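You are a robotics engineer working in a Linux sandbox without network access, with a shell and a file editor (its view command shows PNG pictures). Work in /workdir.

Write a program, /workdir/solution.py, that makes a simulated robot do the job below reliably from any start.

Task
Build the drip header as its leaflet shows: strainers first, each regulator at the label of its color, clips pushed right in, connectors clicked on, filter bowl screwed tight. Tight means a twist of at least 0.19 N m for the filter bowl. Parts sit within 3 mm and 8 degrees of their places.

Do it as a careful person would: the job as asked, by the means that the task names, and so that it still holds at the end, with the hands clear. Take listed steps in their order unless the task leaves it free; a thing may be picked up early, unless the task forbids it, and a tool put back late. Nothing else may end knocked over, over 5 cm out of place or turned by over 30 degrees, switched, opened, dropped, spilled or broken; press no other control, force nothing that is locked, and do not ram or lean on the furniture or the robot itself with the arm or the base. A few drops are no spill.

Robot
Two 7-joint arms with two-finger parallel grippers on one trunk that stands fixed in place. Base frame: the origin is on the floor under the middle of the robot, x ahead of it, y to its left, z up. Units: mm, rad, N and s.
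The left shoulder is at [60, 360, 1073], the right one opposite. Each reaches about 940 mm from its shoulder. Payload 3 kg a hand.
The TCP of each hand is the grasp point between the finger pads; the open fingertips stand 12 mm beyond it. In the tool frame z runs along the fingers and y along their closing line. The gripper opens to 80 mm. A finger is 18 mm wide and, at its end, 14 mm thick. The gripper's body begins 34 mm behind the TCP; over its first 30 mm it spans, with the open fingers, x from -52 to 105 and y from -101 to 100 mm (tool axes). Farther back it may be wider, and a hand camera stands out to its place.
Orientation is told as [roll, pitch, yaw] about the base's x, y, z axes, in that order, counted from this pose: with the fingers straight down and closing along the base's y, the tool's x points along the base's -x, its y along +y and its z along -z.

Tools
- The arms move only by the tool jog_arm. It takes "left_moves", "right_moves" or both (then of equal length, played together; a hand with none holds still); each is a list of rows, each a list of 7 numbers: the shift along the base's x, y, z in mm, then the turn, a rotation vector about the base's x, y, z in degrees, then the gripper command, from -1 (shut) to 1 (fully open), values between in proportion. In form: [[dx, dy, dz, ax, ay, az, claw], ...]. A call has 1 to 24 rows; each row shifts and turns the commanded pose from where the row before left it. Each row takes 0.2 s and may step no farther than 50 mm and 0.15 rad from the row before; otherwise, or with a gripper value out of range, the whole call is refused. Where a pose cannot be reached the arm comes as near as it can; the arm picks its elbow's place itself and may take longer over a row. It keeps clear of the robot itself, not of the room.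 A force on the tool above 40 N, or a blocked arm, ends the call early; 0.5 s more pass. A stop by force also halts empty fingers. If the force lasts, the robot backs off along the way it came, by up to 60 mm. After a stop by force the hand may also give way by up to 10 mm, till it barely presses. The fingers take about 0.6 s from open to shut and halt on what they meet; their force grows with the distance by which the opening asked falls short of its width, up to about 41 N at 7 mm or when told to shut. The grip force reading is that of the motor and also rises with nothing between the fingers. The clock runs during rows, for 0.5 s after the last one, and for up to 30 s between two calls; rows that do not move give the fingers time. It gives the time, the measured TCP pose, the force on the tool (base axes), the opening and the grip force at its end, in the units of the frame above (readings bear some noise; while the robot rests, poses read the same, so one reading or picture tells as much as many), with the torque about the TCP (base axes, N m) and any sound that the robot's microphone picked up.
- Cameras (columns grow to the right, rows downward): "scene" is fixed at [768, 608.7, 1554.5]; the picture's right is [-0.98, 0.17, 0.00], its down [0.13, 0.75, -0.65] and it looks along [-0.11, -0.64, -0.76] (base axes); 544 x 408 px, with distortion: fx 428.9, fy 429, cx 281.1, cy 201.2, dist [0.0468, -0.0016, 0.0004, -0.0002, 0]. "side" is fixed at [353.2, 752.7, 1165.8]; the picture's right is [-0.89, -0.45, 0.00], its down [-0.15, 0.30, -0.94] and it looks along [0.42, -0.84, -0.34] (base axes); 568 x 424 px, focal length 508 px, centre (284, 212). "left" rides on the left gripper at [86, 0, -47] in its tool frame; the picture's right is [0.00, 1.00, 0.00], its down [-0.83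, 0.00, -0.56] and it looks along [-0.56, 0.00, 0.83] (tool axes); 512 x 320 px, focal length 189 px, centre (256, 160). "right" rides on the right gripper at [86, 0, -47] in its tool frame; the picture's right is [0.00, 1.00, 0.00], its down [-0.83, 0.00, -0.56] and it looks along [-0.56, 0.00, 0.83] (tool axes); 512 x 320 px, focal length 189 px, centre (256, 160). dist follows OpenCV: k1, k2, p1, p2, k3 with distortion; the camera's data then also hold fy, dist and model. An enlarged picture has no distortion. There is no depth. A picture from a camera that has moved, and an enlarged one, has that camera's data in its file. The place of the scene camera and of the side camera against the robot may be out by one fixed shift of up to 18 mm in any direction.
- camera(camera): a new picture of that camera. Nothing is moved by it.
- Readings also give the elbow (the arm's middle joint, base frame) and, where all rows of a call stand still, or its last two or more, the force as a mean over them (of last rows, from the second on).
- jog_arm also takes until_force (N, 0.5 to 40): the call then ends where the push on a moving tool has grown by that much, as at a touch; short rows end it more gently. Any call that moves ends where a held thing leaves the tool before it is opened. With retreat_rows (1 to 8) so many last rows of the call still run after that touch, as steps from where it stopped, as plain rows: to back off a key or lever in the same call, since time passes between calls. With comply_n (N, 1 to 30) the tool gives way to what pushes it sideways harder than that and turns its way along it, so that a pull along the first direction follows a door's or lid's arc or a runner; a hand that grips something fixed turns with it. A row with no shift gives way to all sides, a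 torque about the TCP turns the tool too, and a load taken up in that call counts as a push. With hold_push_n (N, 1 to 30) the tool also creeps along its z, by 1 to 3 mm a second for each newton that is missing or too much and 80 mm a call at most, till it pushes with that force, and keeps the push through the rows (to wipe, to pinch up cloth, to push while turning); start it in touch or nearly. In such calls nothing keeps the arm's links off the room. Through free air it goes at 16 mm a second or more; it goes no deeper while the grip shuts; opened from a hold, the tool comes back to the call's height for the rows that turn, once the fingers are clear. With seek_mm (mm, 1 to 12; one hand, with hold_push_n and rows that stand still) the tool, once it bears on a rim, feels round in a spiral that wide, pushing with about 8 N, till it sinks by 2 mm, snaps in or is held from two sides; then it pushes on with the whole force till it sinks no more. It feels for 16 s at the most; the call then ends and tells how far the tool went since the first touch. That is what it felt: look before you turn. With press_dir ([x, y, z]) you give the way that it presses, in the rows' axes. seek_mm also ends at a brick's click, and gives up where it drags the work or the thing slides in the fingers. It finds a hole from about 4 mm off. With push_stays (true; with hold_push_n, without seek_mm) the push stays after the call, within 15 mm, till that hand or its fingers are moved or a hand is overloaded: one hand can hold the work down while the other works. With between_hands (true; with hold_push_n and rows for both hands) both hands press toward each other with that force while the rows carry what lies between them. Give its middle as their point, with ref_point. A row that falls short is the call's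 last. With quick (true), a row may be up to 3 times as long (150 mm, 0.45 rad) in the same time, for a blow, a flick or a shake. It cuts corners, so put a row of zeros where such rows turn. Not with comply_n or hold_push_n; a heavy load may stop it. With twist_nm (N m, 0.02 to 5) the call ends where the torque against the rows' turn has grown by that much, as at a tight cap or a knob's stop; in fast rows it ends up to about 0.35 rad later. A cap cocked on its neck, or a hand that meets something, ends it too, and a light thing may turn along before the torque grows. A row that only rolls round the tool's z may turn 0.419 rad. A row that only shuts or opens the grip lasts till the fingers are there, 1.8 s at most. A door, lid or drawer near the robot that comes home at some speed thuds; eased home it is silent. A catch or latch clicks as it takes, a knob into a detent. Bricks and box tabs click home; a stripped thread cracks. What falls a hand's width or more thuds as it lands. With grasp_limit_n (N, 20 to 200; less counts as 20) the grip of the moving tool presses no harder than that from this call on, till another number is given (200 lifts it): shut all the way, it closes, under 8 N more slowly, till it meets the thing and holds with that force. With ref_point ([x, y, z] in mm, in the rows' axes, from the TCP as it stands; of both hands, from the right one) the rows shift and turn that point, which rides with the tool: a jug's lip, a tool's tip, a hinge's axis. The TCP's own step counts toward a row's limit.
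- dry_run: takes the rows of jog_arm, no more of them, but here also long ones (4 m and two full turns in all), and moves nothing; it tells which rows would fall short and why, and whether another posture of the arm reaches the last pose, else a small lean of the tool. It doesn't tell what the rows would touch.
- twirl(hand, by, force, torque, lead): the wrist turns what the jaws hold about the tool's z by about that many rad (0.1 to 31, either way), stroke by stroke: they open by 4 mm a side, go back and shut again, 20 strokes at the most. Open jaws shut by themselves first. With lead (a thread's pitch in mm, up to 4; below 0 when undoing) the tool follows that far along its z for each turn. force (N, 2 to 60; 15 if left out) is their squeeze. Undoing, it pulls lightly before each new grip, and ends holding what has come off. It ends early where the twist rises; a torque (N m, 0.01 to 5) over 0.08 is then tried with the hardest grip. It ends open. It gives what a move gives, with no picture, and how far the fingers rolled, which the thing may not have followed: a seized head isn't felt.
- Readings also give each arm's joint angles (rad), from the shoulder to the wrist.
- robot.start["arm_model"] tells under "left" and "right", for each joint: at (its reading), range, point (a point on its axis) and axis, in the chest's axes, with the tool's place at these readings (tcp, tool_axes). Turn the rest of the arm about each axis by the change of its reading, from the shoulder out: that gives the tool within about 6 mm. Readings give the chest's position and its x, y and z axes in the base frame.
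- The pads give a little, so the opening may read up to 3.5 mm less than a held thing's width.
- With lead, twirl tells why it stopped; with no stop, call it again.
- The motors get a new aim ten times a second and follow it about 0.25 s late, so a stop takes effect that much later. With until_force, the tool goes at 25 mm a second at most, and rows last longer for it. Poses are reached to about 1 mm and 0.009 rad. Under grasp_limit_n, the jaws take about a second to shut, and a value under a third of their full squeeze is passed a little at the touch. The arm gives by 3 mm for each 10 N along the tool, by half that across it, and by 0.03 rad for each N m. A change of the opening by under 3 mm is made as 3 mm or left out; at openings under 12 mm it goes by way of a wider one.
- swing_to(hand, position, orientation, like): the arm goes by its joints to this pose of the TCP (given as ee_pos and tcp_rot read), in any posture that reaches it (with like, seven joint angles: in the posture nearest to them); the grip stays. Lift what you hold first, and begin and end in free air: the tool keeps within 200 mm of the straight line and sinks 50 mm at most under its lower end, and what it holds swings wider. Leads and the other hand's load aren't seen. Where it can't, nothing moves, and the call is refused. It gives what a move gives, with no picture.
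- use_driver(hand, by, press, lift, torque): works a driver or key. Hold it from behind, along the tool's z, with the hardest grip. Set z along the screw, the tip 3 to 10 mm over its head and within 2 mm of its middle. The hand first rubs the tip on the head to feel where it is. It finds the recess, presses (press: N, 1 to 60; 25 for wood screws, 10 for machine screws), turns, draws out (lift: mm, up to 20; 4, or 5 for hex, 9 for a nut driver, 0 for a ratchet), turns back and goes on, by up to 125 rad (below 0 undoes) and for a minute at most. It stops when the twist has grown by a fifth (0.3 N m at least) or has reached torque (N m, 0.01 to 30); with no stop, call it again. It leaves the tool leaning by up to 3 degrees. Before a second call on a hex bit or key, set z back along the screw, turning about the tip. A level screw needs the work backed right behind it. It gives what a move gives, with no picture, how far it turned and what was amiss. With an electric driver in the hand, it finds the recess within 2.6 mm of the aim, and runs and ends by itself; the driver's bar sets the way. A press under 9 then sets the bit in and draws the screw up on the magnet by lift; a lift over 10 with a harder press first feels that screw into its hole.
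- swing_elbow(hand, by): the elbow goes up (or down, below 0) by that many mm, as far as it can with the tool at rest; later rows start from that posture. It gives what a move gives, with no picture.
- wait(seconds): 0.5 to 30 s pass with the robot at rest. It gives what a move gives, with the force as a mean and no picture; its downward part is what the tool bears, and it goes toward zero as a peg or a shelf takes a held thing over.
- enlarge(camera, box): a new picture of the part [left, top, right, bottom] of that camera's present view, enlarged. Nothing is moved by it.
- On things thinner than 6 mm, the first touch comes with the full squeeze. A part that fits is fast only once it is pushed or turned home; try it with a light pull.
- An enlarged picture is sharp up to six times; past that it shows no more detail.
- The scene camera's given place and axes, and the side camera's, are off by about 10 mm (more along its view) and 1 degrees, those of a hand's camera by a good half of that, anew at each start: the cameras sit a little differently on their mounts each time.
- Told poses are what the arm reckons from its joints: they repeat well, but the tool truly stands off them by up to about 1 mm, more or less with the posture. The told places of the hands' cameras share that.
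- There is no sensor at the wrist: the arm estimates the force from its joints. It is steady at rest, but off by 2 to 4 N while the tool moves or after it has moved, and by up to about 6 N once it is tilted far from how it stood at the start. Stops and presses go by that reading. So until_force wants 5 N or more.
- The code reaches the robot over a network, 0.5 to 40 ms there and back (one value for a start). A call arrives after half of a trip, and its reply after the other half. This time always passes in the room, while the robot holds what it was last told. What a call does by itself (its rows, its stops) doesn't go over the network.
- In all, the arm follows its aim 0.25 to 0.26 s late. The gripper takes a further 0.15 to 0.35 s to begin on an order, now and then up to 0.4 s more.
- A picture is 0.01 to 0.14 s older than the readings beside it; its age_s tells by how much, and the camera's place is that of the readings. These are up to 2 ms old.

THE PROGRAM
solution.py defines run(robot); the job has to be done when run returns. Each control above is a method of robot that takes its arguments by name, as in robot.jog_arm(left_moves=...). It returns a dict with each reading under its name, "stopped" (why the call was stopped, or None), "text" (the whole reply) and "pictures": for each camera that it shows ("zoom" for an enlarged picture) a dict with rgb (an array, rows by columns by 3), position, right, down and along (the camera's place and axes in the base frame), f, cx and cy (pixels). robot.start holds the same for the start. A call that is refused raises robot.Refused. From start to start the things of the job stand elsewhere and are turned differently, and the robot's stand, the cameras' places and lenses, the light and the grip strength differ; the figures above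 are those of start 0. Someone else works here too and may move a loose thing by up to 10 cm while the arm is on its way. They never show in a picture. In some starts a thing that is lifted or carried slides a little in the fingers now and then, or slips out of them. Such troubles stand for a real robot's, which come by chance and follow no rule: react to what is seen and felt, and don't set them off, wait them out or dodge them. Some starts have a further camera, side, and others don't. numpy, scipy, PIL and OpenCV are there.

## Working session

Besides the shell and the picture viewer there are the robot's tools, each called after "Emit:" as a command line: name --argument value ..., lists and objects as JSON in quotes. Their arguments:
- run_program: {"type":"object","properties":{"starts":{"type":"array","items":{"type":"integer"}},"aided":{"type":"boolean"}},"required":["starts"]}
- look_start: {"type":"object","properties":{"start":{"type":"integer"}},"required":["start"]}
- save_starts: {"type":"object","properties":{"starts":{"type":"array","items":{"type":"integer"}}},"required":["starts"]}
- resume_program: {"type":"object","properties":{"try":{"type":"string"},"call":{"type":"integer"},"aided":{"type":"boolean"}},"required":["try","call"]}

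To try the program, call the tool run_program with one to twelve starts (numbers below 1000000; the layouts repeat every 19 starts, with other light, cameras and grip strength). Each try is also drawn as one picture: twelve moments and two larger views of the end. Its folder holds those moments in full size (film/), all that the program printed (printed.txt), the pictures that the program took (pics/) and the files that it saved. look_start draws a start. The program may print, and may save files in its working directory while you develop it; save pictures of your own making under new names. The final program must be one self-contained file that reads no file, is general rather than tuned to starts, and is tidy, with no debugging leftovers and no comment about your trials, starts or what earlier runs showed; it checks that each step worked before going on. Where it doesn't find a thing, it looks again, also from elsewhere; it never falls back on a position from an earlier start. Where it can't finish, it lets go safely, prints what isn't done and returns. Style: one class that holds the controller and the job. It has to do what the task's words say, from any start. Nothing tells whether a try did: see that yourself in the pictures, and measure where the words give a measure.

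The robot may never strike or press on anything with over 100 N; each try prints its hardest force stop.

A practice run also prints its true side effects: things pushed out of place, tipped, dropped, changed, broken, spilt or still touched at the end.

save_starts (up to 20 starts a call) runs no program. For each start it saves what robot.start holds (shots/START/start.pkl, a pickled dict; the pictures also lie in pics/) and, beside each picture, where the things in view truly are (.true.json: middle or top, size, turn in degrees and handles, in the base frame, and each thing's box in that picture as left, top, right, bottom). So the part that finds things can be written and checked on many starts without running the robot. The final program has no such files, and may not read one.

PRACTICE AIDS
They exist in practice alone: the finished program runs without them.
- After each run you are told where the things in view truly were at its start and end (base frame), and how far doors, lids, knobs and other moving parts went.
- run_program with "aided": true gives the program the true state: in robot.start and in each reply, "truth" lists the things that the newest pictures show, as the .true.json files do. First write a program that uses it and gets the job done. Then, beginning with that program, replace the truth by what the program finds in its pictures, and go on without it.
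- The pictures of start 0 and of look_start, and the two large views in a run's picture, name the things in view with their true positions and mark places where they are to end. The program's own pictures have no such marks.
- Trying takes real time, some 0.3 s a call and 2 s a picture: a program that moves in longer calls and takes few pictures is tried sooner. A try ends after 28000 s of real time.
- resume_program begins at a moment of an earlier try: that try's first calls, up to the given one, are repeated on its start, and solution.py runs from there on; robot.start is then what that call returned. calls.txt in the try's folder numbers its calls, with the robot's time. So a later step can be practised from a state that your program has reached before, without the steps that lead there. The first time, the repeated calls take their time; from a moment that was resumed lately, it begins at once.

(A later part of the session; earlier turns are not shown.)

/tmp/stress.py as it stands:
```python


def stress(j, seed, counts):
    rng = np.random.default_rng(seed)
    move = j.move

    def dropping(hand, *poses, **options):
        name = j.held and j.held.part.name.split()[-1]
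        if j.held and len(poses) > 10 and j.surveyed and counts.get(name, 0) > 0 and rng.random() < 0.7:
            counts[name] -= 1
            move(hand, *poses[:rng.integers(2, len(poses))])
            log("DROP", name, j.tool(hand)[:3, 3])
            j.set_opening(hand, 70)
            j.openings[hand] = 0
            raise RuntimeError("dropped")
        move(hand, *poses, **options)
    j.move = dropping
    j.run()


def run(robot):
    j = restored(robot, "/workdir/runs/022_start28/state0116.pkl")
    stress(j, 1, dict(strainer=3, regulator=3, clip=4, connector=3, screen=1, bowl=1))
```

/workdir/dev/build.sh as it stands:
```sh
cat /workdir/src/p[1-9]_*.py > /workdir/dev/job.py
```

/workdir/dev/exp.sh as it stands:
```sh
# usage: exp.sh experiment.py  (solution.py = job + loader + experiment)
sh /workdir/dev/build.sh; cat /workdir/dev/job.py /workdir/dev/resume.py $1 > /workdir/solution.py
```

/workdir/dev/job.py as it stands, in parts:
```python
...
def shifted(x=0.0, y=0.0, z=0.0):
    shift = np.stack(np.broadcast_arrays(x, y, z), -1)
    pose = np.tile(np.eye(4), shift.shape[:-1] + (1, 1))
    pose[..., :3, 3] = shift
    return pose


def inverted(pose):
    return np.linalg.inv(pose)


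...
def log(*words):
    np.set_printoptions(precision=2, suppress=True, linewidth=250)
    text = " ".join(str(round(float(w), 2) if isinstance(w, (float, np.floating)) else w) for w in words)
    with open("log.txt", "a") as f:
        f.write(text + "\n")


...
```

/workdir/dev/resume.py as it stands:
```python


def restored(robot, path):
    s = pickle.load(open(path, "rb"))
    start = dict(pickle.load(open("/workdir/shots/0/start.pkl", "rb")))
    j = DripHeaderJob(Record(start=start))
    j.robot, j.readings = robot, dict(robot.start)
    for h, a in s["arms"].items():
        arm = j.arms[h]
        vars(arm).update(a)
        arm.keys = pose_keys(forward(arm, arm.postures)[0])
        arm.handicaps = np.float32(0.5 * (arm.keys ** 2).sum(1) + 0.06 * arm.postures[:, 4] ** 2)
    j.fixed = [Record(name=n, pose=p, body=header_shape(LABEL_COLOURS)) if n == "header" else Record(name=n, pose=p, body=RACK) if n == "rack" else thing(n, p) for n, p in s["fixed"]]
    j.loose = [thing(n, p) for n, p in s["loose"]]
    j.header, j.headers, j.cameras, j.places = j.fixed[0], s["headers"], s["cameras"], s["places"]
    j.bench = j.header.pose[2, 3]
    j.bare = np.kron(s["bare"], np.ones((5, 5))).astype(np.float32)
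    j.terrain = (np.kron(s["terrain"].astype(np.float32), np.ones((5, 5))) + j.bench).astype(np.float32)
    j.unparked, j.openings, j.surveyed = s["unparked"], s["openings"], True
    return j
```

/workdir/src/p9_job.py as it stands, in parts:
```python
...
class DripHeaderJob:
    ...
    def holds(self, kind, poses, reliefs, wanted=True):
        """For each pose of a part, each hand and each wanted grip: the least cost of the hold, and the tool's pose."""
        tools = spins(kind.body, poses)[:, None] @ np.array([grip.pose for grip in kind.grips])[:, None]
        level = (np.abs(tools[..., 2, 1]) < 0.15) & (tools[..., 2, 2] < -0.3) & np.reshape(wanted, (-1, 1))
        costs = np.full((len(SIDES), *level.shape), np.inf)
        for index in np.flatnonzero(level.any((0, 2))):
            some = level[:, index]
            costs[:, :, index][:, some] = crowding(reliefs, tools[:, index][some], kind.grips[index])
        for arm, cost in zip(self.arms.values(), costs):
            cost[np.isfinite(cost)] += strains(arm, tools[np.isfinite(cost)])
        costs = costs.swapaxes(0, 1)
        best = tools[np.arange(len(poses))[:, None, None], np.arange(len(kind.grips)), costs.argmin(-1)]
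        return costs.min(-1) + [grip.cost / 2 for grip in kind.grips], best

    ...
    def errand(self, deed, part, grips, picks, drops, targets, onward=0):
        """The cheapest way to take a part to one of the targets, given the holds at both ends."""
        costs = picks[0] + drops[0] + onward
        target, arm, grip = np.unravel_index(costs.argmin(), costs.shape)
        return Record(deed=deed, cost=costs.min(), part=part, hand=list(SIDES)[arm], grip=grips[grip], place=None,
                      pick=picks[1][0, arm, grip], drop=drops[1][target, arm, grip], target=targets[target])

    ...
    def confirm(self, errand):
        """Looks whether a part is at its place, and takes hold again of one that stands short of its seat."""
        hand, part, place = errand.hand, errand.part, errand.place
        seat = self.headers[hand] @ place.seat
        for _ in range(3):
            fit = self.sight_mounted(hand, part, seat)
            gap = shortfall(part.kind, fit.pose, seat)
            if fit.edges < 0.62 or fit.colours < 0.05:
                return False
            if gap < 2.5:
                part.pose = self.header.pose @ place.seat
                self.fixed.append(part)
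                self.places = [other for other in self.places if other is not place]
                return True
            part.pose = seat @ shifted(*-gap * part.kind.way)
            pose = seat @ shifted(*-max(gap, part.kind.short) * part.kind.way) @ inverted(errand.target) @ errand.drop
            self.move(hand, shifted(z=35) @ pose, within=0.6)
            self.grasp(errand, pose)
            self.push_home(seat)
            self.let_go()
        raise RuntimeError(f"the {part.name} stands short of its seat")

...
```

```bash
cd /workdir && grep -v "^\(green\|red\|yellow\|blue\|connector\|screen\|bowl\|clip\)" runs/025_start28/log.txt | cut -c1-220 | head -90
```

```text
ERRAND 116.2 insert strainer left 0.02 -65.0 6.8 [606.15 238.54 794.71] [-0.56  0.11 -0.82] [ 0.5  -0.29 -0.82]
 hover [ 0.1  -0.09  0.02] [ 0. -0.  0.] 0.69 0.91
 hover [ 0.13 -0.06  0.48] [-0. -0.  0.] 0.79 0.94
 grip 5.3 31.9
DROP strainer [746.4  40.1 901. ]
SETBACK 152.3 dropped
 seated 0.3:-0.28/0.23 5.8:-0.31/0.55 10.2:-0.33/0.47 14.6:-0.37/0.41 [-0.01 -0.13  0.3 ] [-0.   -0.02 -0.  ]
strainer 4 [582. 362. 770.] 1.00 0.67/0.77 [602. 183. 770.] 1.00 0.70/0.69 [684. 288. 770.] 1.00 0.65/0.72 [727.  20. 787.] 1.00 0.39/0.63
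ERRAND 220.5 insert strainer left 0.02 -65.0 6.8 [602.31 182.57 794.71] [-0.54  0.19 -0.82] [ 0.5  -0.29 -0.82]
 hover [-0.1   0.59 -0.07] [-0.   -0.01 -0.  ] 0.7 0.9
 hover [-0.23  0.45  0.54] [-0.   -0.   -0.01] 0.78 0.92
 grip 5.5 31.7
DROP strainer [768.1 -10.2 901.1]
SETBACK 277.0 dropped
 seated 0.1:-0.28/0.24 5.6:-0.30/0.45 10.0:-0.34/0.41 14.5:-0.37/0.33 [ 0.22 -0.1   0.13] [-0.01 -0.01  0.  ]
strainer 4 [684. 288. 770.] 1.00 0.77/0.73 [582. 362. 769.] 1.00 0.70/0.73 [726.  24. 788.] 1.00 0.55/0.66 [702.  -7. 757.] -0.50 0.41/0.47
ERRAND 341.8 insert strainer left 0.02 -65.0 6.8 [684.44 288.39 794.71] [-0.57  0.08 -0.82] [ 0.5  -0.29 -0.82]
 hover [ 0.33 -0.43  0.32] [-0. -0.  0.] 0.7 0.9
 hover [ 0.21 -0.2   0.15] [ 0. -0. -0.] 0.8 0.92
 grip 5.3 32.1
 grip 5.3 31.5
 held [-0.62  0.01  0.61] [-0.    0.86 -0.01] 0.95
 base [-0.32  0.23  0.18] 0.91
 eased 5.93 [2.3 0.4 0.8]
 seated 0.7:0.28/0.89 4.5:0.24/0.88 10.3:0.04/0.73 14.1:0.07/0.70 [ 0.66 -0.38  0.72] [-0.01 -0.01  0.01]
ERRAND 409.9 insert strainer left 0.02 0.0 6.8 [581.59 362.   794.71] [-0.57 -0.02 -0.82] [ 0.54 -0.2  -0.82]
 hover [-0.2   0.28  0.22] [ 0. -0.  0.] 0.69 0.9
 hover [-0.19  0.15  0.77] [ 0.   -0.   -0.01] 0.77 0.92
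 grip 5.5 31.2
DROP strainer [768.1 100.4 901.5]
SETBACK 440.5 dropped
 seated 0.2:-0.28/0.30 5.7:-0.31/0.45 10.1:-0.34/0.42 15.0:-0.37/0.42 [0.2  0.19 0.24] [-0.01 -0.01  0.  ]
strainer 3 [726.  24. 787.] 1.00 0.45/0.61 [702.  -6. 758.] -0.61 0.39/0.57
ERRAND 505.9 insert strainer right 0.02 0.0 6.8 [726.46  23.98 813.28] [ 0.52  0.25 -0.82] [ 0.5   0.29 -0.82]
 hover [0.01 0.01 0.29] [-0.   -0.   -0.01] 0.56 0.88
 hover [ 0.04 -0.27  0.39] [-0.   -0.   -0.01] 0.62 0.92
 grip 5.9 32.0
 grip 5.9 32.3
 held [-1.12 -0.36  1.02] [0.23 0.42 0.16] 0.93
 base [ 0.15 -0.29  0.27] 0.87
 eased 6.37 [-0.9 -0.2  0.1]
 seated 0.7:0.27/0.76 4.8:0.25/0.84 10.6:0.07/0.70 14.6:0.09/0.68 [1.05 0.36 0.68] [ 0.01 -0.01  0.  ]
 grip 5.7 32.2
 eased 5.95 [-0.3  0.6  0.4]
 seated 0.7:0.28/0.74 4.6:0.30/0.82 10.6:0.06/0.63 14.6:0.12/0.67 [0.72 0.18 0.74] [ 0. -0.  0.]
 grip 5.7 32.5
 eased 5.64 [-0.7  0.5 -0.1]
 seated 0.9:0.28/0.76 4.9:0.27/0.82 10.8:0.06/0.62 15.0:0.08/0.66 [1.08 0.23 0.88] [ 0.01 -0.01  0.  ]
 grip 5.7 31.8
 eased 5.94 [-0.9  0.2  0.1]
SETBACK 602.2 the strainer stands short of its seat
 seated 1.0:0.29/0.82 5.1:0.28/0.83 8.9:0.26/0.83 14.2:0.15/0.62 [0.4  0.39 1.05] [ 0.01 -0.01  0.  ]
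strainer 2 [702.  -7. 757.] -0.60 0.55/0.57
ERRAND 663.1 set_down strainer left 10.21 [630.   199.1  749.56] 19.7 [711.56   1.28 775.86] [ 0.81  0.36 -0.46] [-0.    0.42 -0.91]
 hover [ 0.44 -0.05 -0.28] [ 0.01 -0.01 -0.  ] 0.57 0.91
 hover [ 0.4  -0.18 -1.11] [ 0. -0. -0.] 0.58 0.94
 grip 18.2 31.6
 grip 18.2 32.0
 held [ 0.02  0.02 -0.05] [ 0.12 -0.49 -0.25] 0.99
ERRAND 725.2 insert strainer left 2.63 -130.0 6.8 [630.22 143.97 756.83] [-0.    0.71 -0.71] [ 0.61 -0.35 -0.71]
 hover [5.74 0.31 0.01] [ 0.04 -0.    0.01] 0.44 0.87
 hover [ 5.7   0.38 -1.03] [ 0.03 -0.    0.01] 0.41 0.86
 grip 5.3 31.4
 grip 5.5 31.7
 held [-1.27 -0.08  1.05] [-0.29 -2.56  0.27] 0.93
 base [-0.19  0.15  0.16] 0.99
 eased 5.26 [ 2.   0.7 -0.5]
 seated 0.2:0.37/0.91 4.7:0.19/0.39 10.1:0.14/0.46 15.2:0.19/0.79 [-0.38 -0.53  0.17] [-0.  0. -0.]
SETBACK 756.5 no strainer was found that can be taken to its place
strainer 1
SETBACK 810.8 no strainer was found that can be taken to its place
strainer 1 [ 737. -192.  738.] -0.24 0.60/0.32
SETBACK 894.5 no strainer was found that can be taken to its place
strainer 1 [720. -79. 735.] -0.40 0.60/0.25
SETBACK 976.2 no strainer was found that can be taken to its place
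strainer 1
SETBACK 1056.3 no strainer was found that can be taken to its place
strainer 1 [ 737. -192.  738.] -0.25 0.61/0.29
SETBACK 1134.1 no strainer was found that can be taken to its place
strainer 1 [ 722. -114.  743.] 0.01 0.65/0.21
SETBACK 1214.2 no strainer was found that can be taken to its place
strainer 1 [689. -95. 751.] 0.00 0.52/0.28
SETBACK 1300.5 no strainer was found that can be taken to its place
strainer 1
SETBACK 1387.9 no strainer was found that can be taken to its place
```

```bash
cd /workdir && python3 - <<'EOF'
p='src/p9_job.py'; s=open(p).read()
s=s.replace("            if gap < 2.5:\n","            if gap < part.kind.short + 2.5:\n")
s=s.replace("pose = seat @ shifted(*-max(gap, part.kind.short) * part.kind.way) @ inverted(errand.target) @ errand.drop","pose = part.pose @ inverted(errand.target) @ errand.drop")
open(p,'w').write(s)
EOF
sed -i 's/state0116/state0317/; s/stress(j, 1, .*/stress(j, 2, dict(regulator=3, clip=4, connector=3, screen=1, bowl=1))/' /tmp/stress.py; sh dev/exp.sh /tmp/stress.py
```

```text
(no output)
```

Emit:
resume_program --try "022_start28" --call 149

```text
start 28: the program ran to its end; ended at 3418 s after 1416 calls; force stops 0; side effects: none; picture: runs/026_start28/film.png
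truly, at the start (base frame, mm): mesh strainer middle [602.0, 183.0, 769.0], turned -132.0 degrees; green flow regulator middle [838.0, -361.0, 777.0], turned -139.0 degrees; locking clip middle [663.0, 72.0, 749.0], turned 48.0 degrees; mesh strainer middle [606.0, 238.0, 769.0], turned -101.0 degrees; red flow regulator middle [723.0, -268.0, 781.0], turned -90.0 degrees; locking clip middle [573.0, 30.0, 749.0], turned -132.0 degrees; mesh strainer middle [684.0, 288.0, 769.0], turned -173.0 degrees; yellow flow regulator middle [757.0, -224.0, 777.0], turned 177.0 degrees; locking clip middle [595.0, -37.0, 749.0], turned -70.0 degrees; mesh strainer middle [581.0, 362.0, 769.0], turned 95.0 degrees; blue flow regulator middle [723.0, -332.0, 781.0], turned -90.0 degrees; locking clip middle [579.0, -174.0, 749.0], turned 44.0 degrees; filter screen middle [889.0, 360.0, 770.0], turned 53.0 degrees; hose connector middle [681.0, -97.0, 753.0], turned -36.0 degrees; hose connector middle [631.0, -244.0, 753.0], turned -177.0 degrees; hose connector middle [657.0, -353.0, 753.0], turned 80.0 degrees
truly, at the end (base frame, mm): mesh strainer middle [775.0, -84.0, 813.0], turned 38.0 degrees; green flow regulator middle [775.0, 45.0, 840.0], turned -137.0 degrees; locking clip middle [762.0, -20.0, 825.0], turned -89.0 degrees; mesh strainer middle [775.0, -20.0, 813.0], turned 60.0 degrees; red flow regulator middle [775.0, -20.0, 840.0], turned 61.0 degrees; locking clip middle [763.0, 45.0, 825.0], turned -89.0 degrees; mesh strainer middle [775.0, -149.0, 813.0], turned -14.0 degrees; yellow flow regulator middle [775.0, -85.0, 840.0], turned 79.0 degrees; locking clip middle [763.0, -149.0, 825.0], turned -90.0 degrees; mesh strainer middle [775.0, 45.0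, 813.0], turned -103.0 degrees; blue flow regulator middle [775.0, -150.0, 840.0], turned 140.0 degrees; locking clip middle [762.0, -84.0, 825.0], turned -90.0 degrees; filter screen middle [889.0, 360.0, 770.0], turned 53.0 degrees; hose connector middle [775.0, 45.0, 881.0], turned 115.0 degrees; hose connector middle [775.0, -20.0, 881.0], turned 110.0 degrees; hose connector middle [775.0, -85.0, 881.0], turned -163.0 degrees
Setback: dropped
Setback: the right arm was stopped: stopped in row 4 (right hand): the held thing left the tool; the commanded pose is now the measured one
Setback: dropped
Setback: dropped
Setback: dropped
Setback: dropped
Setback: dropped
Setback: the right arm was stopped: stopped in row 3 (right hand): the held thing left the tool; the commanded pose is now the measured one
Setback: the right arm was stopped: stopped in row 5 (right hand): the held thing left the tool; the commanded pose is now the measured one
Setback: dropped
Setback: the right arm was stopped: stopped in row 5 (right hand): the held thing left the tool; the commanded pose is now the measured one
Setback: dropped
Setback: dropped
Setback: no connector was found that can be taken to its place
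Setback: no connector was found that can be taken to its place
Setback: no connector was found that can be taken to its place
Setback: no connector was found that can be taken to its place
Setback: no connector was found that can be taken to its place
Setback: no connector was found that can be taken to its place
Setback: no connector was found that can be taken to its place
Setback: no connector was found that can be taken to its place
Setback: no connector was found that can be taken to its place
Not done, as the work does not get on. Still to mount: connector, screen, bowl. The bowl is not screwed tight.
```

```bash
cd /workdir && cat > dev/brief.sh <<'EOF'
# usage: brief.sh run  : errands, drops, setbacks and the stock of the part at hand
awk '/^ERRAND/{k=$4; if($5=="regulator")k=$4" "$5; print substr($0,1,75)} /^DROP|^SETBACK|^  stop|^ slid/{print substr($0,1,170)} k!="" && index($0,k" ")==1{print "   "substr($0,1,170)}' /workdir/runs/$1*/log.txt
EOF
sh dev/brief.sh 026
```

```text
ERRAND 318.0 insert red regulator right 0.25 -65.0 26 [ 726.61 -266.92  789
DROP regulator [ 735.7 -227.6  907.7]
SETBACK 350.4 dropped
   red regulator 1 [ 646. -312.  754.] 0.00 0.79/0.60
ERRAND 420.7 insert red regulator right 2.83 -65.0 26 [ 639.33 -305.68  758
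  stop 465.0 stopped in row 4 (right hand): the held thing left the tool; the commanded pose is now the measured one
SETBACK 465.0 the right arm was stopped: stopped in row 4 (right hand): the held thing left the tool; the commanded pose is now the measured one
   red regulator 1 [ 651. -274.  754.] 0.00 0.70/0.59
ERRAND 532.6 set_down red regulator right 11.43 [ 591.5  -142.04  754.71] 7
ERRAND 589.6 insert red regulator right 0.65 -65.0 26 [ 614.55 -102.25  758
DROP regulator [663.9 -31.5 908.5]
SETBACK 614.4 dropped
   red regulator 1 [648.  48. 754.] 0.00 0.76/0.65
ERRAND 678.8 set_down red regulator right 7.08 [577.96 -91.5  754.71] 26 [6
DROP regulator [609.4 -72.1 797.5]
SETBACK 725.0 dropped
   red regulator 1 [574. -82. 753.] 0.00 0.56/0.61
ERRAND 786.4 insert red regulator right 4.66 -65.0 26 [582.98 -83.8  758.21
ERRAND 851.6 insert green regulator right 0.1 0.0 26 [ 834.62 -360.65  785.
ERRAND 891.9 insert yellow regulator right 0.08 -130.0 26 [ 759.23 -227.84 
ERRAND 938.5 insert blue regulator right 0.05 -195.0 26 [ 725.84 -333.92  7
ERRAND 982.5 insert clip right 0.29 -65.0 11.6 [570.83 -40.53 756.51] [ 0.3
DROP clip [662.7 -41.6 912.6]
SETBACK 1005.6 dropped
   clip 4 [671. -65. 756.] -0.97 0.82/0.85 [ 579. -174.  748.] 1.00 0.79/0.83 [574.  30. 748.] 1.00 0.79/0.82 [652.  90. 749.] 1.00 0.83/0.78
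ERRAND 1073.1 insert clip right 0.32 -65.0 11.6 [ 594.57 -189.69  756.51] [
DROP clip [ 657.8 -120.6  913.4]
SETBACK 1114.3 dropped
   clip 4 [574.  30. 748.] 1.00 0.82/0.85 [652.  90. 748.] 1.00 0.78/0.79 [668. -60. 755.] -0.98 0.78/0.78 [ 582. -127.  749.] -0.42 0.90/0.67
ERRAND 1182.8 insert clip right 0.35 -65.0 11.6 [557.37  45.35 756.51] [ 0.
DROP clip [575.1  29.5 912.8]
SETBACK 1217.5 dropped
   clip 4 [652.  90. 748.] 1.00 0.83/0.87 [668. -60. 754.] -0.98 0.82/0.75 [ 582. -127.  749.] -0.42 0.90/0.71 [682.  -5. 749.] -0.42 0.59/0.72
ERRAND 1283.9 insert clip right 6.5 -65.0 11.6 [669.99  76.56 756.51] [ 0. 
  stop 1314.3 stopped in row 3 (right hand): the held thing left the tool; the commanded pose is now the measured one
SETBACK 1314.3 the right arm was stopped: stopped in row 3 (right hand): the held thing left the tool; the commanded pose is now the measured one
   clip 4 [668. -61. 754.] -0.98 0.83/0.80 [682.  -5. 749.] -0.42 0.90/0.72 [562. 189. 748.] 1.00 0.70/0.76 [ 582. -127.  749.] -0.42 0.75/0.57
ERRAND 1382.9 insert clip left 0.2 -65.0 11.6 [574.88 171.   756.51] [-0.33
ERRAND 1439.6 drag clip right 6.91 [583.69  -5.82 752.43] 0 [683.45 -13.5  
   clip 3 [677.  -4. 748.] 1.00 0.86/0.67 [668. -61. 754.] -0.99 0.81/0.66 [ 582. -127.  749.] -0.42 0.76/0.55
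ERRAND 1541.3 set_down clip left 7.43 [629.87 149.93 739.71] 23 [676.43  13
ERRAND 1590.2 insert clip right 0.21 0.0 11.6 [610.57 138.84 756.83] [ 0.5 
  stop 1615.0 stopped in row 5 (right hand): the held thing left the tool; the commanded pose is now the measured one
SETBACK 1615.0 the right arm was stopped: stopped in row 5 (right hand): the held thing left the tool; the commanded pose is now the measured one
   clip 3 [668. -61. 754.] -0.98 0.83/0.80 [ 582. -127.  749.] -0.42 0.90/0.69 [700. 221. 750.] -0.42 0.82/0.64
ERRAND 1681.3 drag clip right 57.17 [576.34 -59.53 761.93] 0 [675.08 -73.94
   clip 3 [700. 221. 749.] -0.42 0.77/0.59 [605. -43. 749.] -0.42 0.85/0.55 [ 582. -127.  749.] -0.42 0.75/0.56
ERRAND 1791.0 set_down clip left -11.05 [629.65 269.98 749.48] 56.7 [697.82
   clip 3 [628. 267. 749.] 1.00 0.77/0.80 [ 582. -126.  749.] -0.42 0.90/0.72 [605. -43. 748.] -0.42 0.89/0.70
ERRAND 1899.9 insert clip left 0.35 0.0 11.6 [605.9  270.16 756.51] [ 0.34 
ERRAND 1952.0 set_down clip right -16.49 [630.03  30.09 749.48] 56.7 [ 581.
   clip 2 [628.  38. 749.] 1.00 0.79/0.84 [605. -44. 750.] -0.42 0.85/0.62
ERRAND 2050.4 insert clip left 4.29 -130.0 11.6 [649.31  44.05 756.51] [-0.
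ERRAND 2109.5 set_down clip left -16.54 [629.65  30.05 749.48] 56.7 [605.48
   clip 1 [628.  27. 749.] 1.00 0.83/0.73
ERRAND 2196.8 insert clip right 0.34 -195.0 11.6 [607.08  35.34 756.51] [ 0
ERRAND 2236.7 insert connector right 0.57 -65.0 26.9 [ 644.59 -435.04  756.
DROP connector [ 699.6 -380.8  917.9]
SETBACK 2263.6 dropped
   connector 4 [ 778. -446.  753.] 0.00 0.67/0.61 [ 628. -240.  752.] 0.00 0.63/0.61 [ 656. -353.  753.] 0.00 0.56/0.58 [688. -93. 752.] 0.00 0.69/0.51
ERRAND 2329.8 insert connector right 0.79 -65.0 26.9 [ 780.23 -441.62  756.
  stop 2361.9 stopped in row 5 (right hand): the held thing left the tool; the commanded pose is now the measured one
SETBACK 2361.9 the right arm was stopped: stopped in row 5 (right hand): the held thing left the tool; the commanded pose is now the measured one
   connector 4 [ 628. -240.  752.] 0.00 0.59/0.63 [688. -93. 753.] 0.00 0.73/0.56 [ 656. -353.  753.] 0.00 0.61/0.55 [ 842. -472.  753.] 0.00 0.55/0.54
ERRAND 2431.4 insert connector right 0.94 -65.0 26.9 [ 843.94 -467.36  756.
DROP connector [789.8 -49.2 913. ]
SETBACK 2470.9 dropped
   connector 4 [ 629. -240.  753.] 0.00 0.57/0.60 [688. -93. 752.] 0.00 0.57/0.60 [ 657. -353.  753.] 0.00 0.58/0.56 [928.  19. 752.] 0.00 0.39/0.61
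ERRAND 2535.1 insert connector right 1.12 -65.0 26.9 [ 651.71 -351.72  756.
DROP connector [ 746.5 -286.2  916.7]
SETBACK 2571.3 dropped
   connector 4 [ 629. -240.  752.] 0.00 0.63/0.63 [688. -93. 753.] 0.00 0.70/0.58 [ 826. -279.  757.] 0.17 0.65/0.51 [927.  18. 752.] 0.00 0.48/0.57
ERRAND 2636.3 insert connector right 1.74 -65.0 26.9 [ 628.84 -244.79  756.
ERRAND 2682.3 set_down connector right 8.68 [608.   170.   753.16] 44 [686.
ERRAND 2717.8 insert connector left 0.63 0.0 26.9 [624.99 170.13 756.69] [-
ERRAND 2760.0 drag connector right 2.95 [ 876.06 -266.55  752.96] 0 [ 840.2
   connector 2 [ 836. -273.  762.] 1.00 0.62/0.61 [927.  18. 752.] 0.00 0.47/0.56
ERRAND 2845.1 insert connector right 1.01 -130.0 26.9 [ 832.55 -273.59  756
SETBACK 2890.6 no connector was found that can be taken to its place
   connector 1 [927.  18. 752.] 0.00 0.49/0.58
SETBACK 2948.6 no connector was found that can be taken to its place
   connector 1 [928.  18. 751.] 0.00 0.43/0.54
SETBACK 3014.4 no connector was found that can be taken to its place
   connector 1 [928.  18. 751.] 0.00 0.40/0.56
SETBACK 3078.1 no connector was found that can be taken to its place
   connector 1 [927.  18. 752.] 0.00 0.45/0.56
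SETBACK 3143.8 no connector was found that can be taken to its place
   connector 1 [927.  18. 752.] 0.00 0.41/0.55
SETBACK 3210.5 no connector was found that can be taken to its place
   connector 1 [928.  18. 753.] 0.00 0.40/0.55
SETBACK 3276.5 no connector was found that can be taken to its place
   connector 1 [927.  18. 753.] 0.00 0.46/0.56
SETBACK 3341.9 no connector was found that can be taken to its place
   connector 1 [927.  19. 753.] 0.00 0.47/0.54
SETBACK 3405.6 no connector was found that can be taken to its place
```

```bash
cd /workdir && for t in 465.0 1314.3 1615.0 2361.9; do grep -B7 " $t s" runs/026_start28/calls.txt | head -8 | awk '{printf "%s %s | ", $2,$4}'; echo; done; grep -B7 " 800.7 s" runs/022_start53/calls.txt | head -8| awk '{printf "%s %s | ", $2,$4}'; echo; grep -B4 "^  stop" runs/026_start28/log.txt | cut -c1-200
```

```text
452.1 enlarge | 453.6 jog_arm | 454.5 jog_arm | 455.4 jog_arm | 460.5 jog_arm | 462.2 jog_arm | 463.7 jog_arm | 465.0 jog_arm | 
1302.4 jog_arm | 1302.4 enlarge | 1303.5 jog_arm | 1308.7 jog_arm | 1310.4 jog_arm | 1311.9 jog_arm | 1313.4 jog_arm | 1314.3 jog_arm | 
1602.3 enlarge | 1603.6 jog_arm | 1604.5 jog_arm | 1605.4 jog_arm | 1610.3 jog_arm | 1612.0 jog_arm | 1613.5 jog_arm | 1615.0 jog_arm | 
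2350.5 jog_arm | 2351.4 jog_arm | 2351.4 enlarge | 2352.6 jog_arm | 2357.5 jog_arm | 2359.0 jog_arm | 2360.5 jog_arm | 2361.9 jog_arm | 
788.5 enlarge | 789.8 jog_arm | 789.8 enlarge | 791.0 jog_arm | 796.1 jog_arm | 797.9 jog_arm | 799.4 jog_arm | 800.7 jog_arm | 
ERRAND 420.7 insert red regulator right 2.83 -65.0 26 [ 639.33 -305.68  758.21] [ 0.42 -0.39 -0.82] [ 0.82  0.   -0.57]
 hover [-0.07 -0.14  0.51] [-0.04 -0.04  0.01] 0.76 0.93
 hover [0.14 0.07 0.68] [-0.04 -0.04  0.01] 0.82 0.93
 grip 25.3 31.8
  stop 465.0 stopped in row 4 (right hand): the held thing left the tool; the commanded pose is now the measured one
--
ERRAND 1283.9 insert clip right 6.5 -65.0 11.6 [669.99  76.56 756.51] [ 0.  0. -1.] [ 0.  0. -1.]
 hover [ 0.34 -1.19  0.36] [-0.02  0.01 -0.01] 0.73 0.96
 hover [ 0.7  -1.29  1.02] [-0.02 -0.   -0.01] 0.78 0.98
 grip 11.2 31.9
  stop 1314.3 stopped in row 3 (right hand): the held thing left the tool; the commanded pose is now the measured one
--
ERRAND 1590.2 insert clip right 0.21 0.0 11.6 [610.57 138.84 756.83] [ 0.5   0.28 -0.82] [ 0.57  0.   -0.82]
 hover [0.1  0.3  0.48] [-0.01 -0.    0.01] 0.82 0.93
 hover [0.21 0.36 0.46] [-0.01 -0.01  0.01] 0.86 0.93
 grip 11.2 32.0
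  stop 1615.0 stopped in row 5 (right hand): the held thing left the tool; the commanded pose is now the measured one
--
ERRAND 2329.8 insert connector right 0.79 -65.0 26.9 [ 780.23 -441.62  756.66] [ 0.26  0.66 -0.71] [ 0.66  0.24 -0.71]
 hover [-0.76 -0.94 -2.11] [-0.    0.    0.01] 0.66 0.84
 hover [-0.75 -1.09 -2.9 ] [-0.    0.    0.01] 0.74 0.88
 grip 26.2 32.2
  stop 2361.9 stopped in row 5 (right hand): the held thing left the tool; the commanded pose is now the measured one
```

```bash
cd /workdir && python3 - <<'EOF'
p='src/p9_job.py'; s=open(p).read()
s=s.replace('''        level = (np.abs(tools[..., 2, 1]) < 0.15) & (tools[..., 2, 2] < -0.3) & np.reshape(wanted, (-1, 1))
''','''        slant = 0.15 if kind.body.round else 0.4
        level = (np.abs(tools[..., 2, 1]) < slant) & (tools[..., 2, 2] < -0.3) & np.reshape(wanted, (-1, 1))
''')
open(p,'w').write(s)
EOF
dev/py dev/drops.py 2 6 16 23 27 37 48 62 69 2>&1 | cut -c1-210
sed -i 's/state0317/state0869/; s/stress(j, 2, .*/stress(j, 3, dict(screen=2, bowl=2))/; s/rng.random() < 0.7/True/; s/rng.integers(2, len(poses))/rng.integers(2, len(poses) \/\/ 2)/' /tmp/stress.py; sh dev/exp.sh /tmp/stress.py
```

```text
2 clip r2 [ -15. -512.] [-0.5 -0.9  0. ] | set_down -17 w57 | tipped 0.71 | insert 2 w12 2s
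6 clip r3 [-124. -108.] [-0.6 -0.8  0. ] | set_down 13 w57 | tipped -0.26 | set_down 3 w57 | tipped 0.09 | set_down 2 w57 | tipped 0.09 | set_down -13 w57 | tipped 0.71 | insert 1 w12 8s
16 clip r3 [-192. -182.] [0.9 0.5 0. ] | set_down 14 w57 | tipped -0.26 | set_down -12 w57 | tipped 0.77 | insert 1 w12 4s
23 clip r3 [-183. -292.] [-0.8 -0.6  0. ] | set_down 20 w57 | tipped -0.34 | set_down -7 w57 | tipped 0.50 | set_down -16 w57 | tipped 0.71 | insert 1 w12 4s
27 clip r3 [-229. -253.] [-0.8 -0.6  0. ] | set_down 14 w57 | tipped -0.26 | set_down -7 w57 | tipped 0.50 | set_down -16 w57 | tipped 0.71 | insert 0 w12 6s
37 clip r3 [-198.  237.] [-0.6  0.8  0. ] | set_down 15 w57 | tipped -0.34 | set_down -8 w57 | tipped 0.50 | set_down -17 w57 | tipped 0.71 | insert 0 w12 7s
48 clip r2 [-89. 130.] [-0.3  0.9  0. ] | set_down 5 w57 | tipped 0.09 | set_down -14 w57 | tipped 0.77 | set_down 3 w12 | insert 0 w12 3s
62 clip r3 [-176.  318.] [-0.2 -1.   0. ] | set_down 15 w57 | tipped -0.34 | set_down -17 w57 | tipped 0.71 | insert 0 w12 4s
69 clip r3 [-109.   41.] [0.8 0.6 0. ] | set_down 16 w57 | tipped -0.34 | set_down -15 w57 | tipped 0.71 | insert 1 w12 3s
```

Emit:
resume_program --try "022_start28" --call 461

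```text
start 28: the program ran to its end; ended at 1475 s after 293 calls; force stops 2, the hardest at 41 N; side effects: none; picture: runs/027_start28/film.png
truly, at the start (base frame, mm): mesh strainer middle [602.0, 183.0, 769.0], turned -132.0 degrees; green flow regulator middle [838.0, -361.0, 777.0], turned -139.0 degrees; locking clip middle [663.0, 72.0, 749.0], turned 48.0 degrees; mesh strainer middle [606.0, 238.0, 769.0], turned -101.0 degrees; red flow regulator middle [723.0, -268.0, 781.0], turned -90.0 degrees; locking clip middle [573.0, 30.0, 749.0], turned -132.0 degrees; mesh strainer middle [684.0, 288.0, 769.0], turned -173.0 degrees; yellow flow regulator middle [757.0, -224.0, 777.0], turned 177.0 degrees; locking clip middle [595.0, -37.0, 749.0], turned -70.0 degrees; mesh strainer middle [581.0, 362.0, 769.0], turned 95.0 degrees; blue flow regulator middle [723.0, -332.0, 781.0], turned -90.0 degrees; locking clip middle [579.0, -174.0, 749.0], turned 44.0 degrees; filter screen middle [889.0, 360.0, 770.0], turned 53.0 degrees; hose connector middle [681.0, -97.0, 753.0], turned -36.0 degrees; hose connector middle [631.0, -244.0, 753.0], turned -177.0 degrees; hose connector middle [657.0, -353.0, 753.0], turned 80.0 degrees
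truly, at the end (base frame, mm): mesh strainer middle [775.0, -84.0, 813.0], turned 38.0 degrees; green flow regulator middle [832.0, -289.0, 754.0], turned -152.0 degrees; locking clip middle [663.0, 72.0, 749.0], turned 48.0 degrees; mesh strainer middle [775.0, -20.0, 813.0], turned 60.0 degrees; red flow regulator middle [774.0, -20.0, 840.0], turned 95.0 degrees; locking clip middle [573.0, 30.0, 749.0], turned -132.0 degrees; mesh strainer middle [775.0, -149.0, 813.0], turned -14.0 degrees; yellow flow regulator middle [756.0, -223.0, 777.0], turned 175.0 degrees; locking clip middle [595.0, -37.0, 749.0], turned -70.0 degrees; mesh strainer middle [775.0, 45.0, 813.0], turned -103.0 degrees; blue flow regulator middle [723.0, -332.0, 781.0], turned -90.0 degrees; locking clip middle [579.0, -174.0, 749.0], turned 44.0 degrees; filter screen middle [1013.0, 350.0, 754.0], turned -145.0 degrees; hose connector middle [895.0, -80.0, 753.0], turned -43.0 degrees; hose connector middle [637.0, -230.0, 753.0], turned -170.0 degrees; hose connector middle [658.0, -365.0, 753.0], turned 88.0 degrees
Setback: dropped
Setback: dropped
Setback: the screen is not in the fingers
Setback: dropped
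Setback: no screen was found that can be taken to its place
Setback: dropped
Setback: no screen was found that can be taken to its place
Setback: no screen was found that can be taken to its place
Not done, as the work does not get on. Still to mount: screen, bowl. The bowl is not screwed tight.
```

```bash
cd /workdir && sh dev/brief.sh 027; tail -12 runs/027*/log.txt | cut -c1-200
```

```text
ERRAND 867.7 insert screen left 0.02 90.0 29.5 [887.15 360.47 784.71] [ 0.5
DROP screen [852.8 244.5 889.8]
SETBACK 892.1 dropped
   screen 1 [848. 242. 755.] 0.00 0.25/0.70
ERRAND 956.4 insert screen left 6.6 90.0 29.5 [842.86 227.85 756.71] [ 0.13
DROP screen [835.1 225.2 888.8]
SETBACK 993.1 dropped
SETBACK 1011.9 the screen is not in the fingers
   screen 1 [787. 324. 758.] 1.00 0.52/0.25
ERRAND 1071.8 set_down bowl left 0.89 [830.   367.25 765.51] 48 [818.4  275
DROP bowl [821.2 291.  844.7]
SETBACK 1102.1 dropped
   bowl 1 [796. 319. 765.] 0.00 0.51/0.74
SETBACK 1160.5 no screen was found that can be taken to its place
   bowl 1 [796. 319. 766.] 0.00 0.45/0.77
ERRAND 1222.1 set_down bowl left 0.89 [810.   387.25 765.51] 48 [813.19 300
DROP bowl [815.4 322.  848.6]
SETBACK 1253.0 dropped
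   bowl 1 [899. 246. 766.] 0.00 0.61/0.55
SETBACK 1311.2 no screen was found that can be taken to its place
   bowl 1 [897. 248. 765.] 0.00 0.47/0.51
SETBACK 1373.5 no screen was found that can be taken to its place
   bowl 1 [897. 248. 765.] 0.00 0.47/0.67
ERRAND 1434.4 set_down bowl left 3.36 [872.75 350.   765.51] 48 [875.73 262
 slid [ 1.31  0.41 -1.01] [ 0.1  -0.76  0.22] 0.67
screen 1 [1013.  351.  755.] 0.00 0.28/0.83
bowl 1 [897. 248. 765.] 0.00 0.47/0.51
SETBACK 1373.5 no screen was found that can be taken to its place
screen 1 [924. 233. 765.] 0.94 0.35/0.36
bowl 1 [897. 248. 765.] 0.00 0.47/0.67
ERRAND 1434.4 set_down bowl left 3.36 [872.75 350.   765.51] 48 [875.73 262.34 765.51] [ 0.35 -0.24 -0.91] [ 0.42  0.   -0.91]
 hover [-1.53  1.28  0.05] [0.02 0.03 0.01] 0.45 0.95
 hover [-1.43  1.43  0.79] [0.01 0.01 0.01] 0.38 0.9
 grip 48.3 31.8
 grip 48.3 31.7
 held [ 1.46  0.41 -0.81] [ 0.1  -0.57  0.21] 0.64
 slid [ 1.31  0.41 -1.01] [ 0.1  -0.76  0.22] 0.67
```

```bash
cd /workdir && ls && ls dev src && wc -l src/*.py && cat dev/ship.sh dev/brief.sh dev/exp.sh
```

```text
data
dev
m1.png
m2.png
pics
runs
shots
solution.py
src
start0
summ.py
summ.txt
dev:
__pycache__
base.py
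brief.sh
build.sh
cal_A_left.pkl
cal_A_right.pkl
cal_B_left.pkl
cal_B_right.pkl
callof.py
drops.py
dumps.py
exp.sh
fit1.py
geo.py
job.py
off.py
pics.py
plans.py
py
rect.py
resid.py
resume.py
shapefit.py
ship.sh
show.py
stock.py

src:
p1_geometry.py
p2_shapes.py
p3_things.py
p4_vision.py
p5_room.py
p8_dev.py
p9_job.py
  146 src/p1_geometry.py
   97 src/p2_shapes.py
  143 src/p3_things.py
  322 src/p4_vision.py
   71 src/p5_room.py
   28 src/p8_dev.py
  655 src/p9_job.py
 1462 total
sh /workdir/dev/build.sh; cp /workdir/dev/job.py /workdir/solution.py; python3 -c "import ast;ast.parse(open('/workdir/solution.py').read())"
# usage: brief.sh run  : errands, drops, setbacks and the stock of the part at hand
awk '/^ERRAND/{k=$4; if($5=="regulator")k=$4" "$5; print substr($0,1,75)} /^DROP|^SETBACK|^  stop|^ slid/{print substr($0,1,170)} k!="" && index($0,k" ")==1{print "   "substr($0,1,170)}' /workdir/runs/$1*/log.txt
# usage: exp.sh experiment.py  (solution.py = job + loader + experiment)
sh /workdir/dev/build.sh; cat /workdir/dev/job.py /workdir/dev/resume.py $1 > /workdir/solution.py
```

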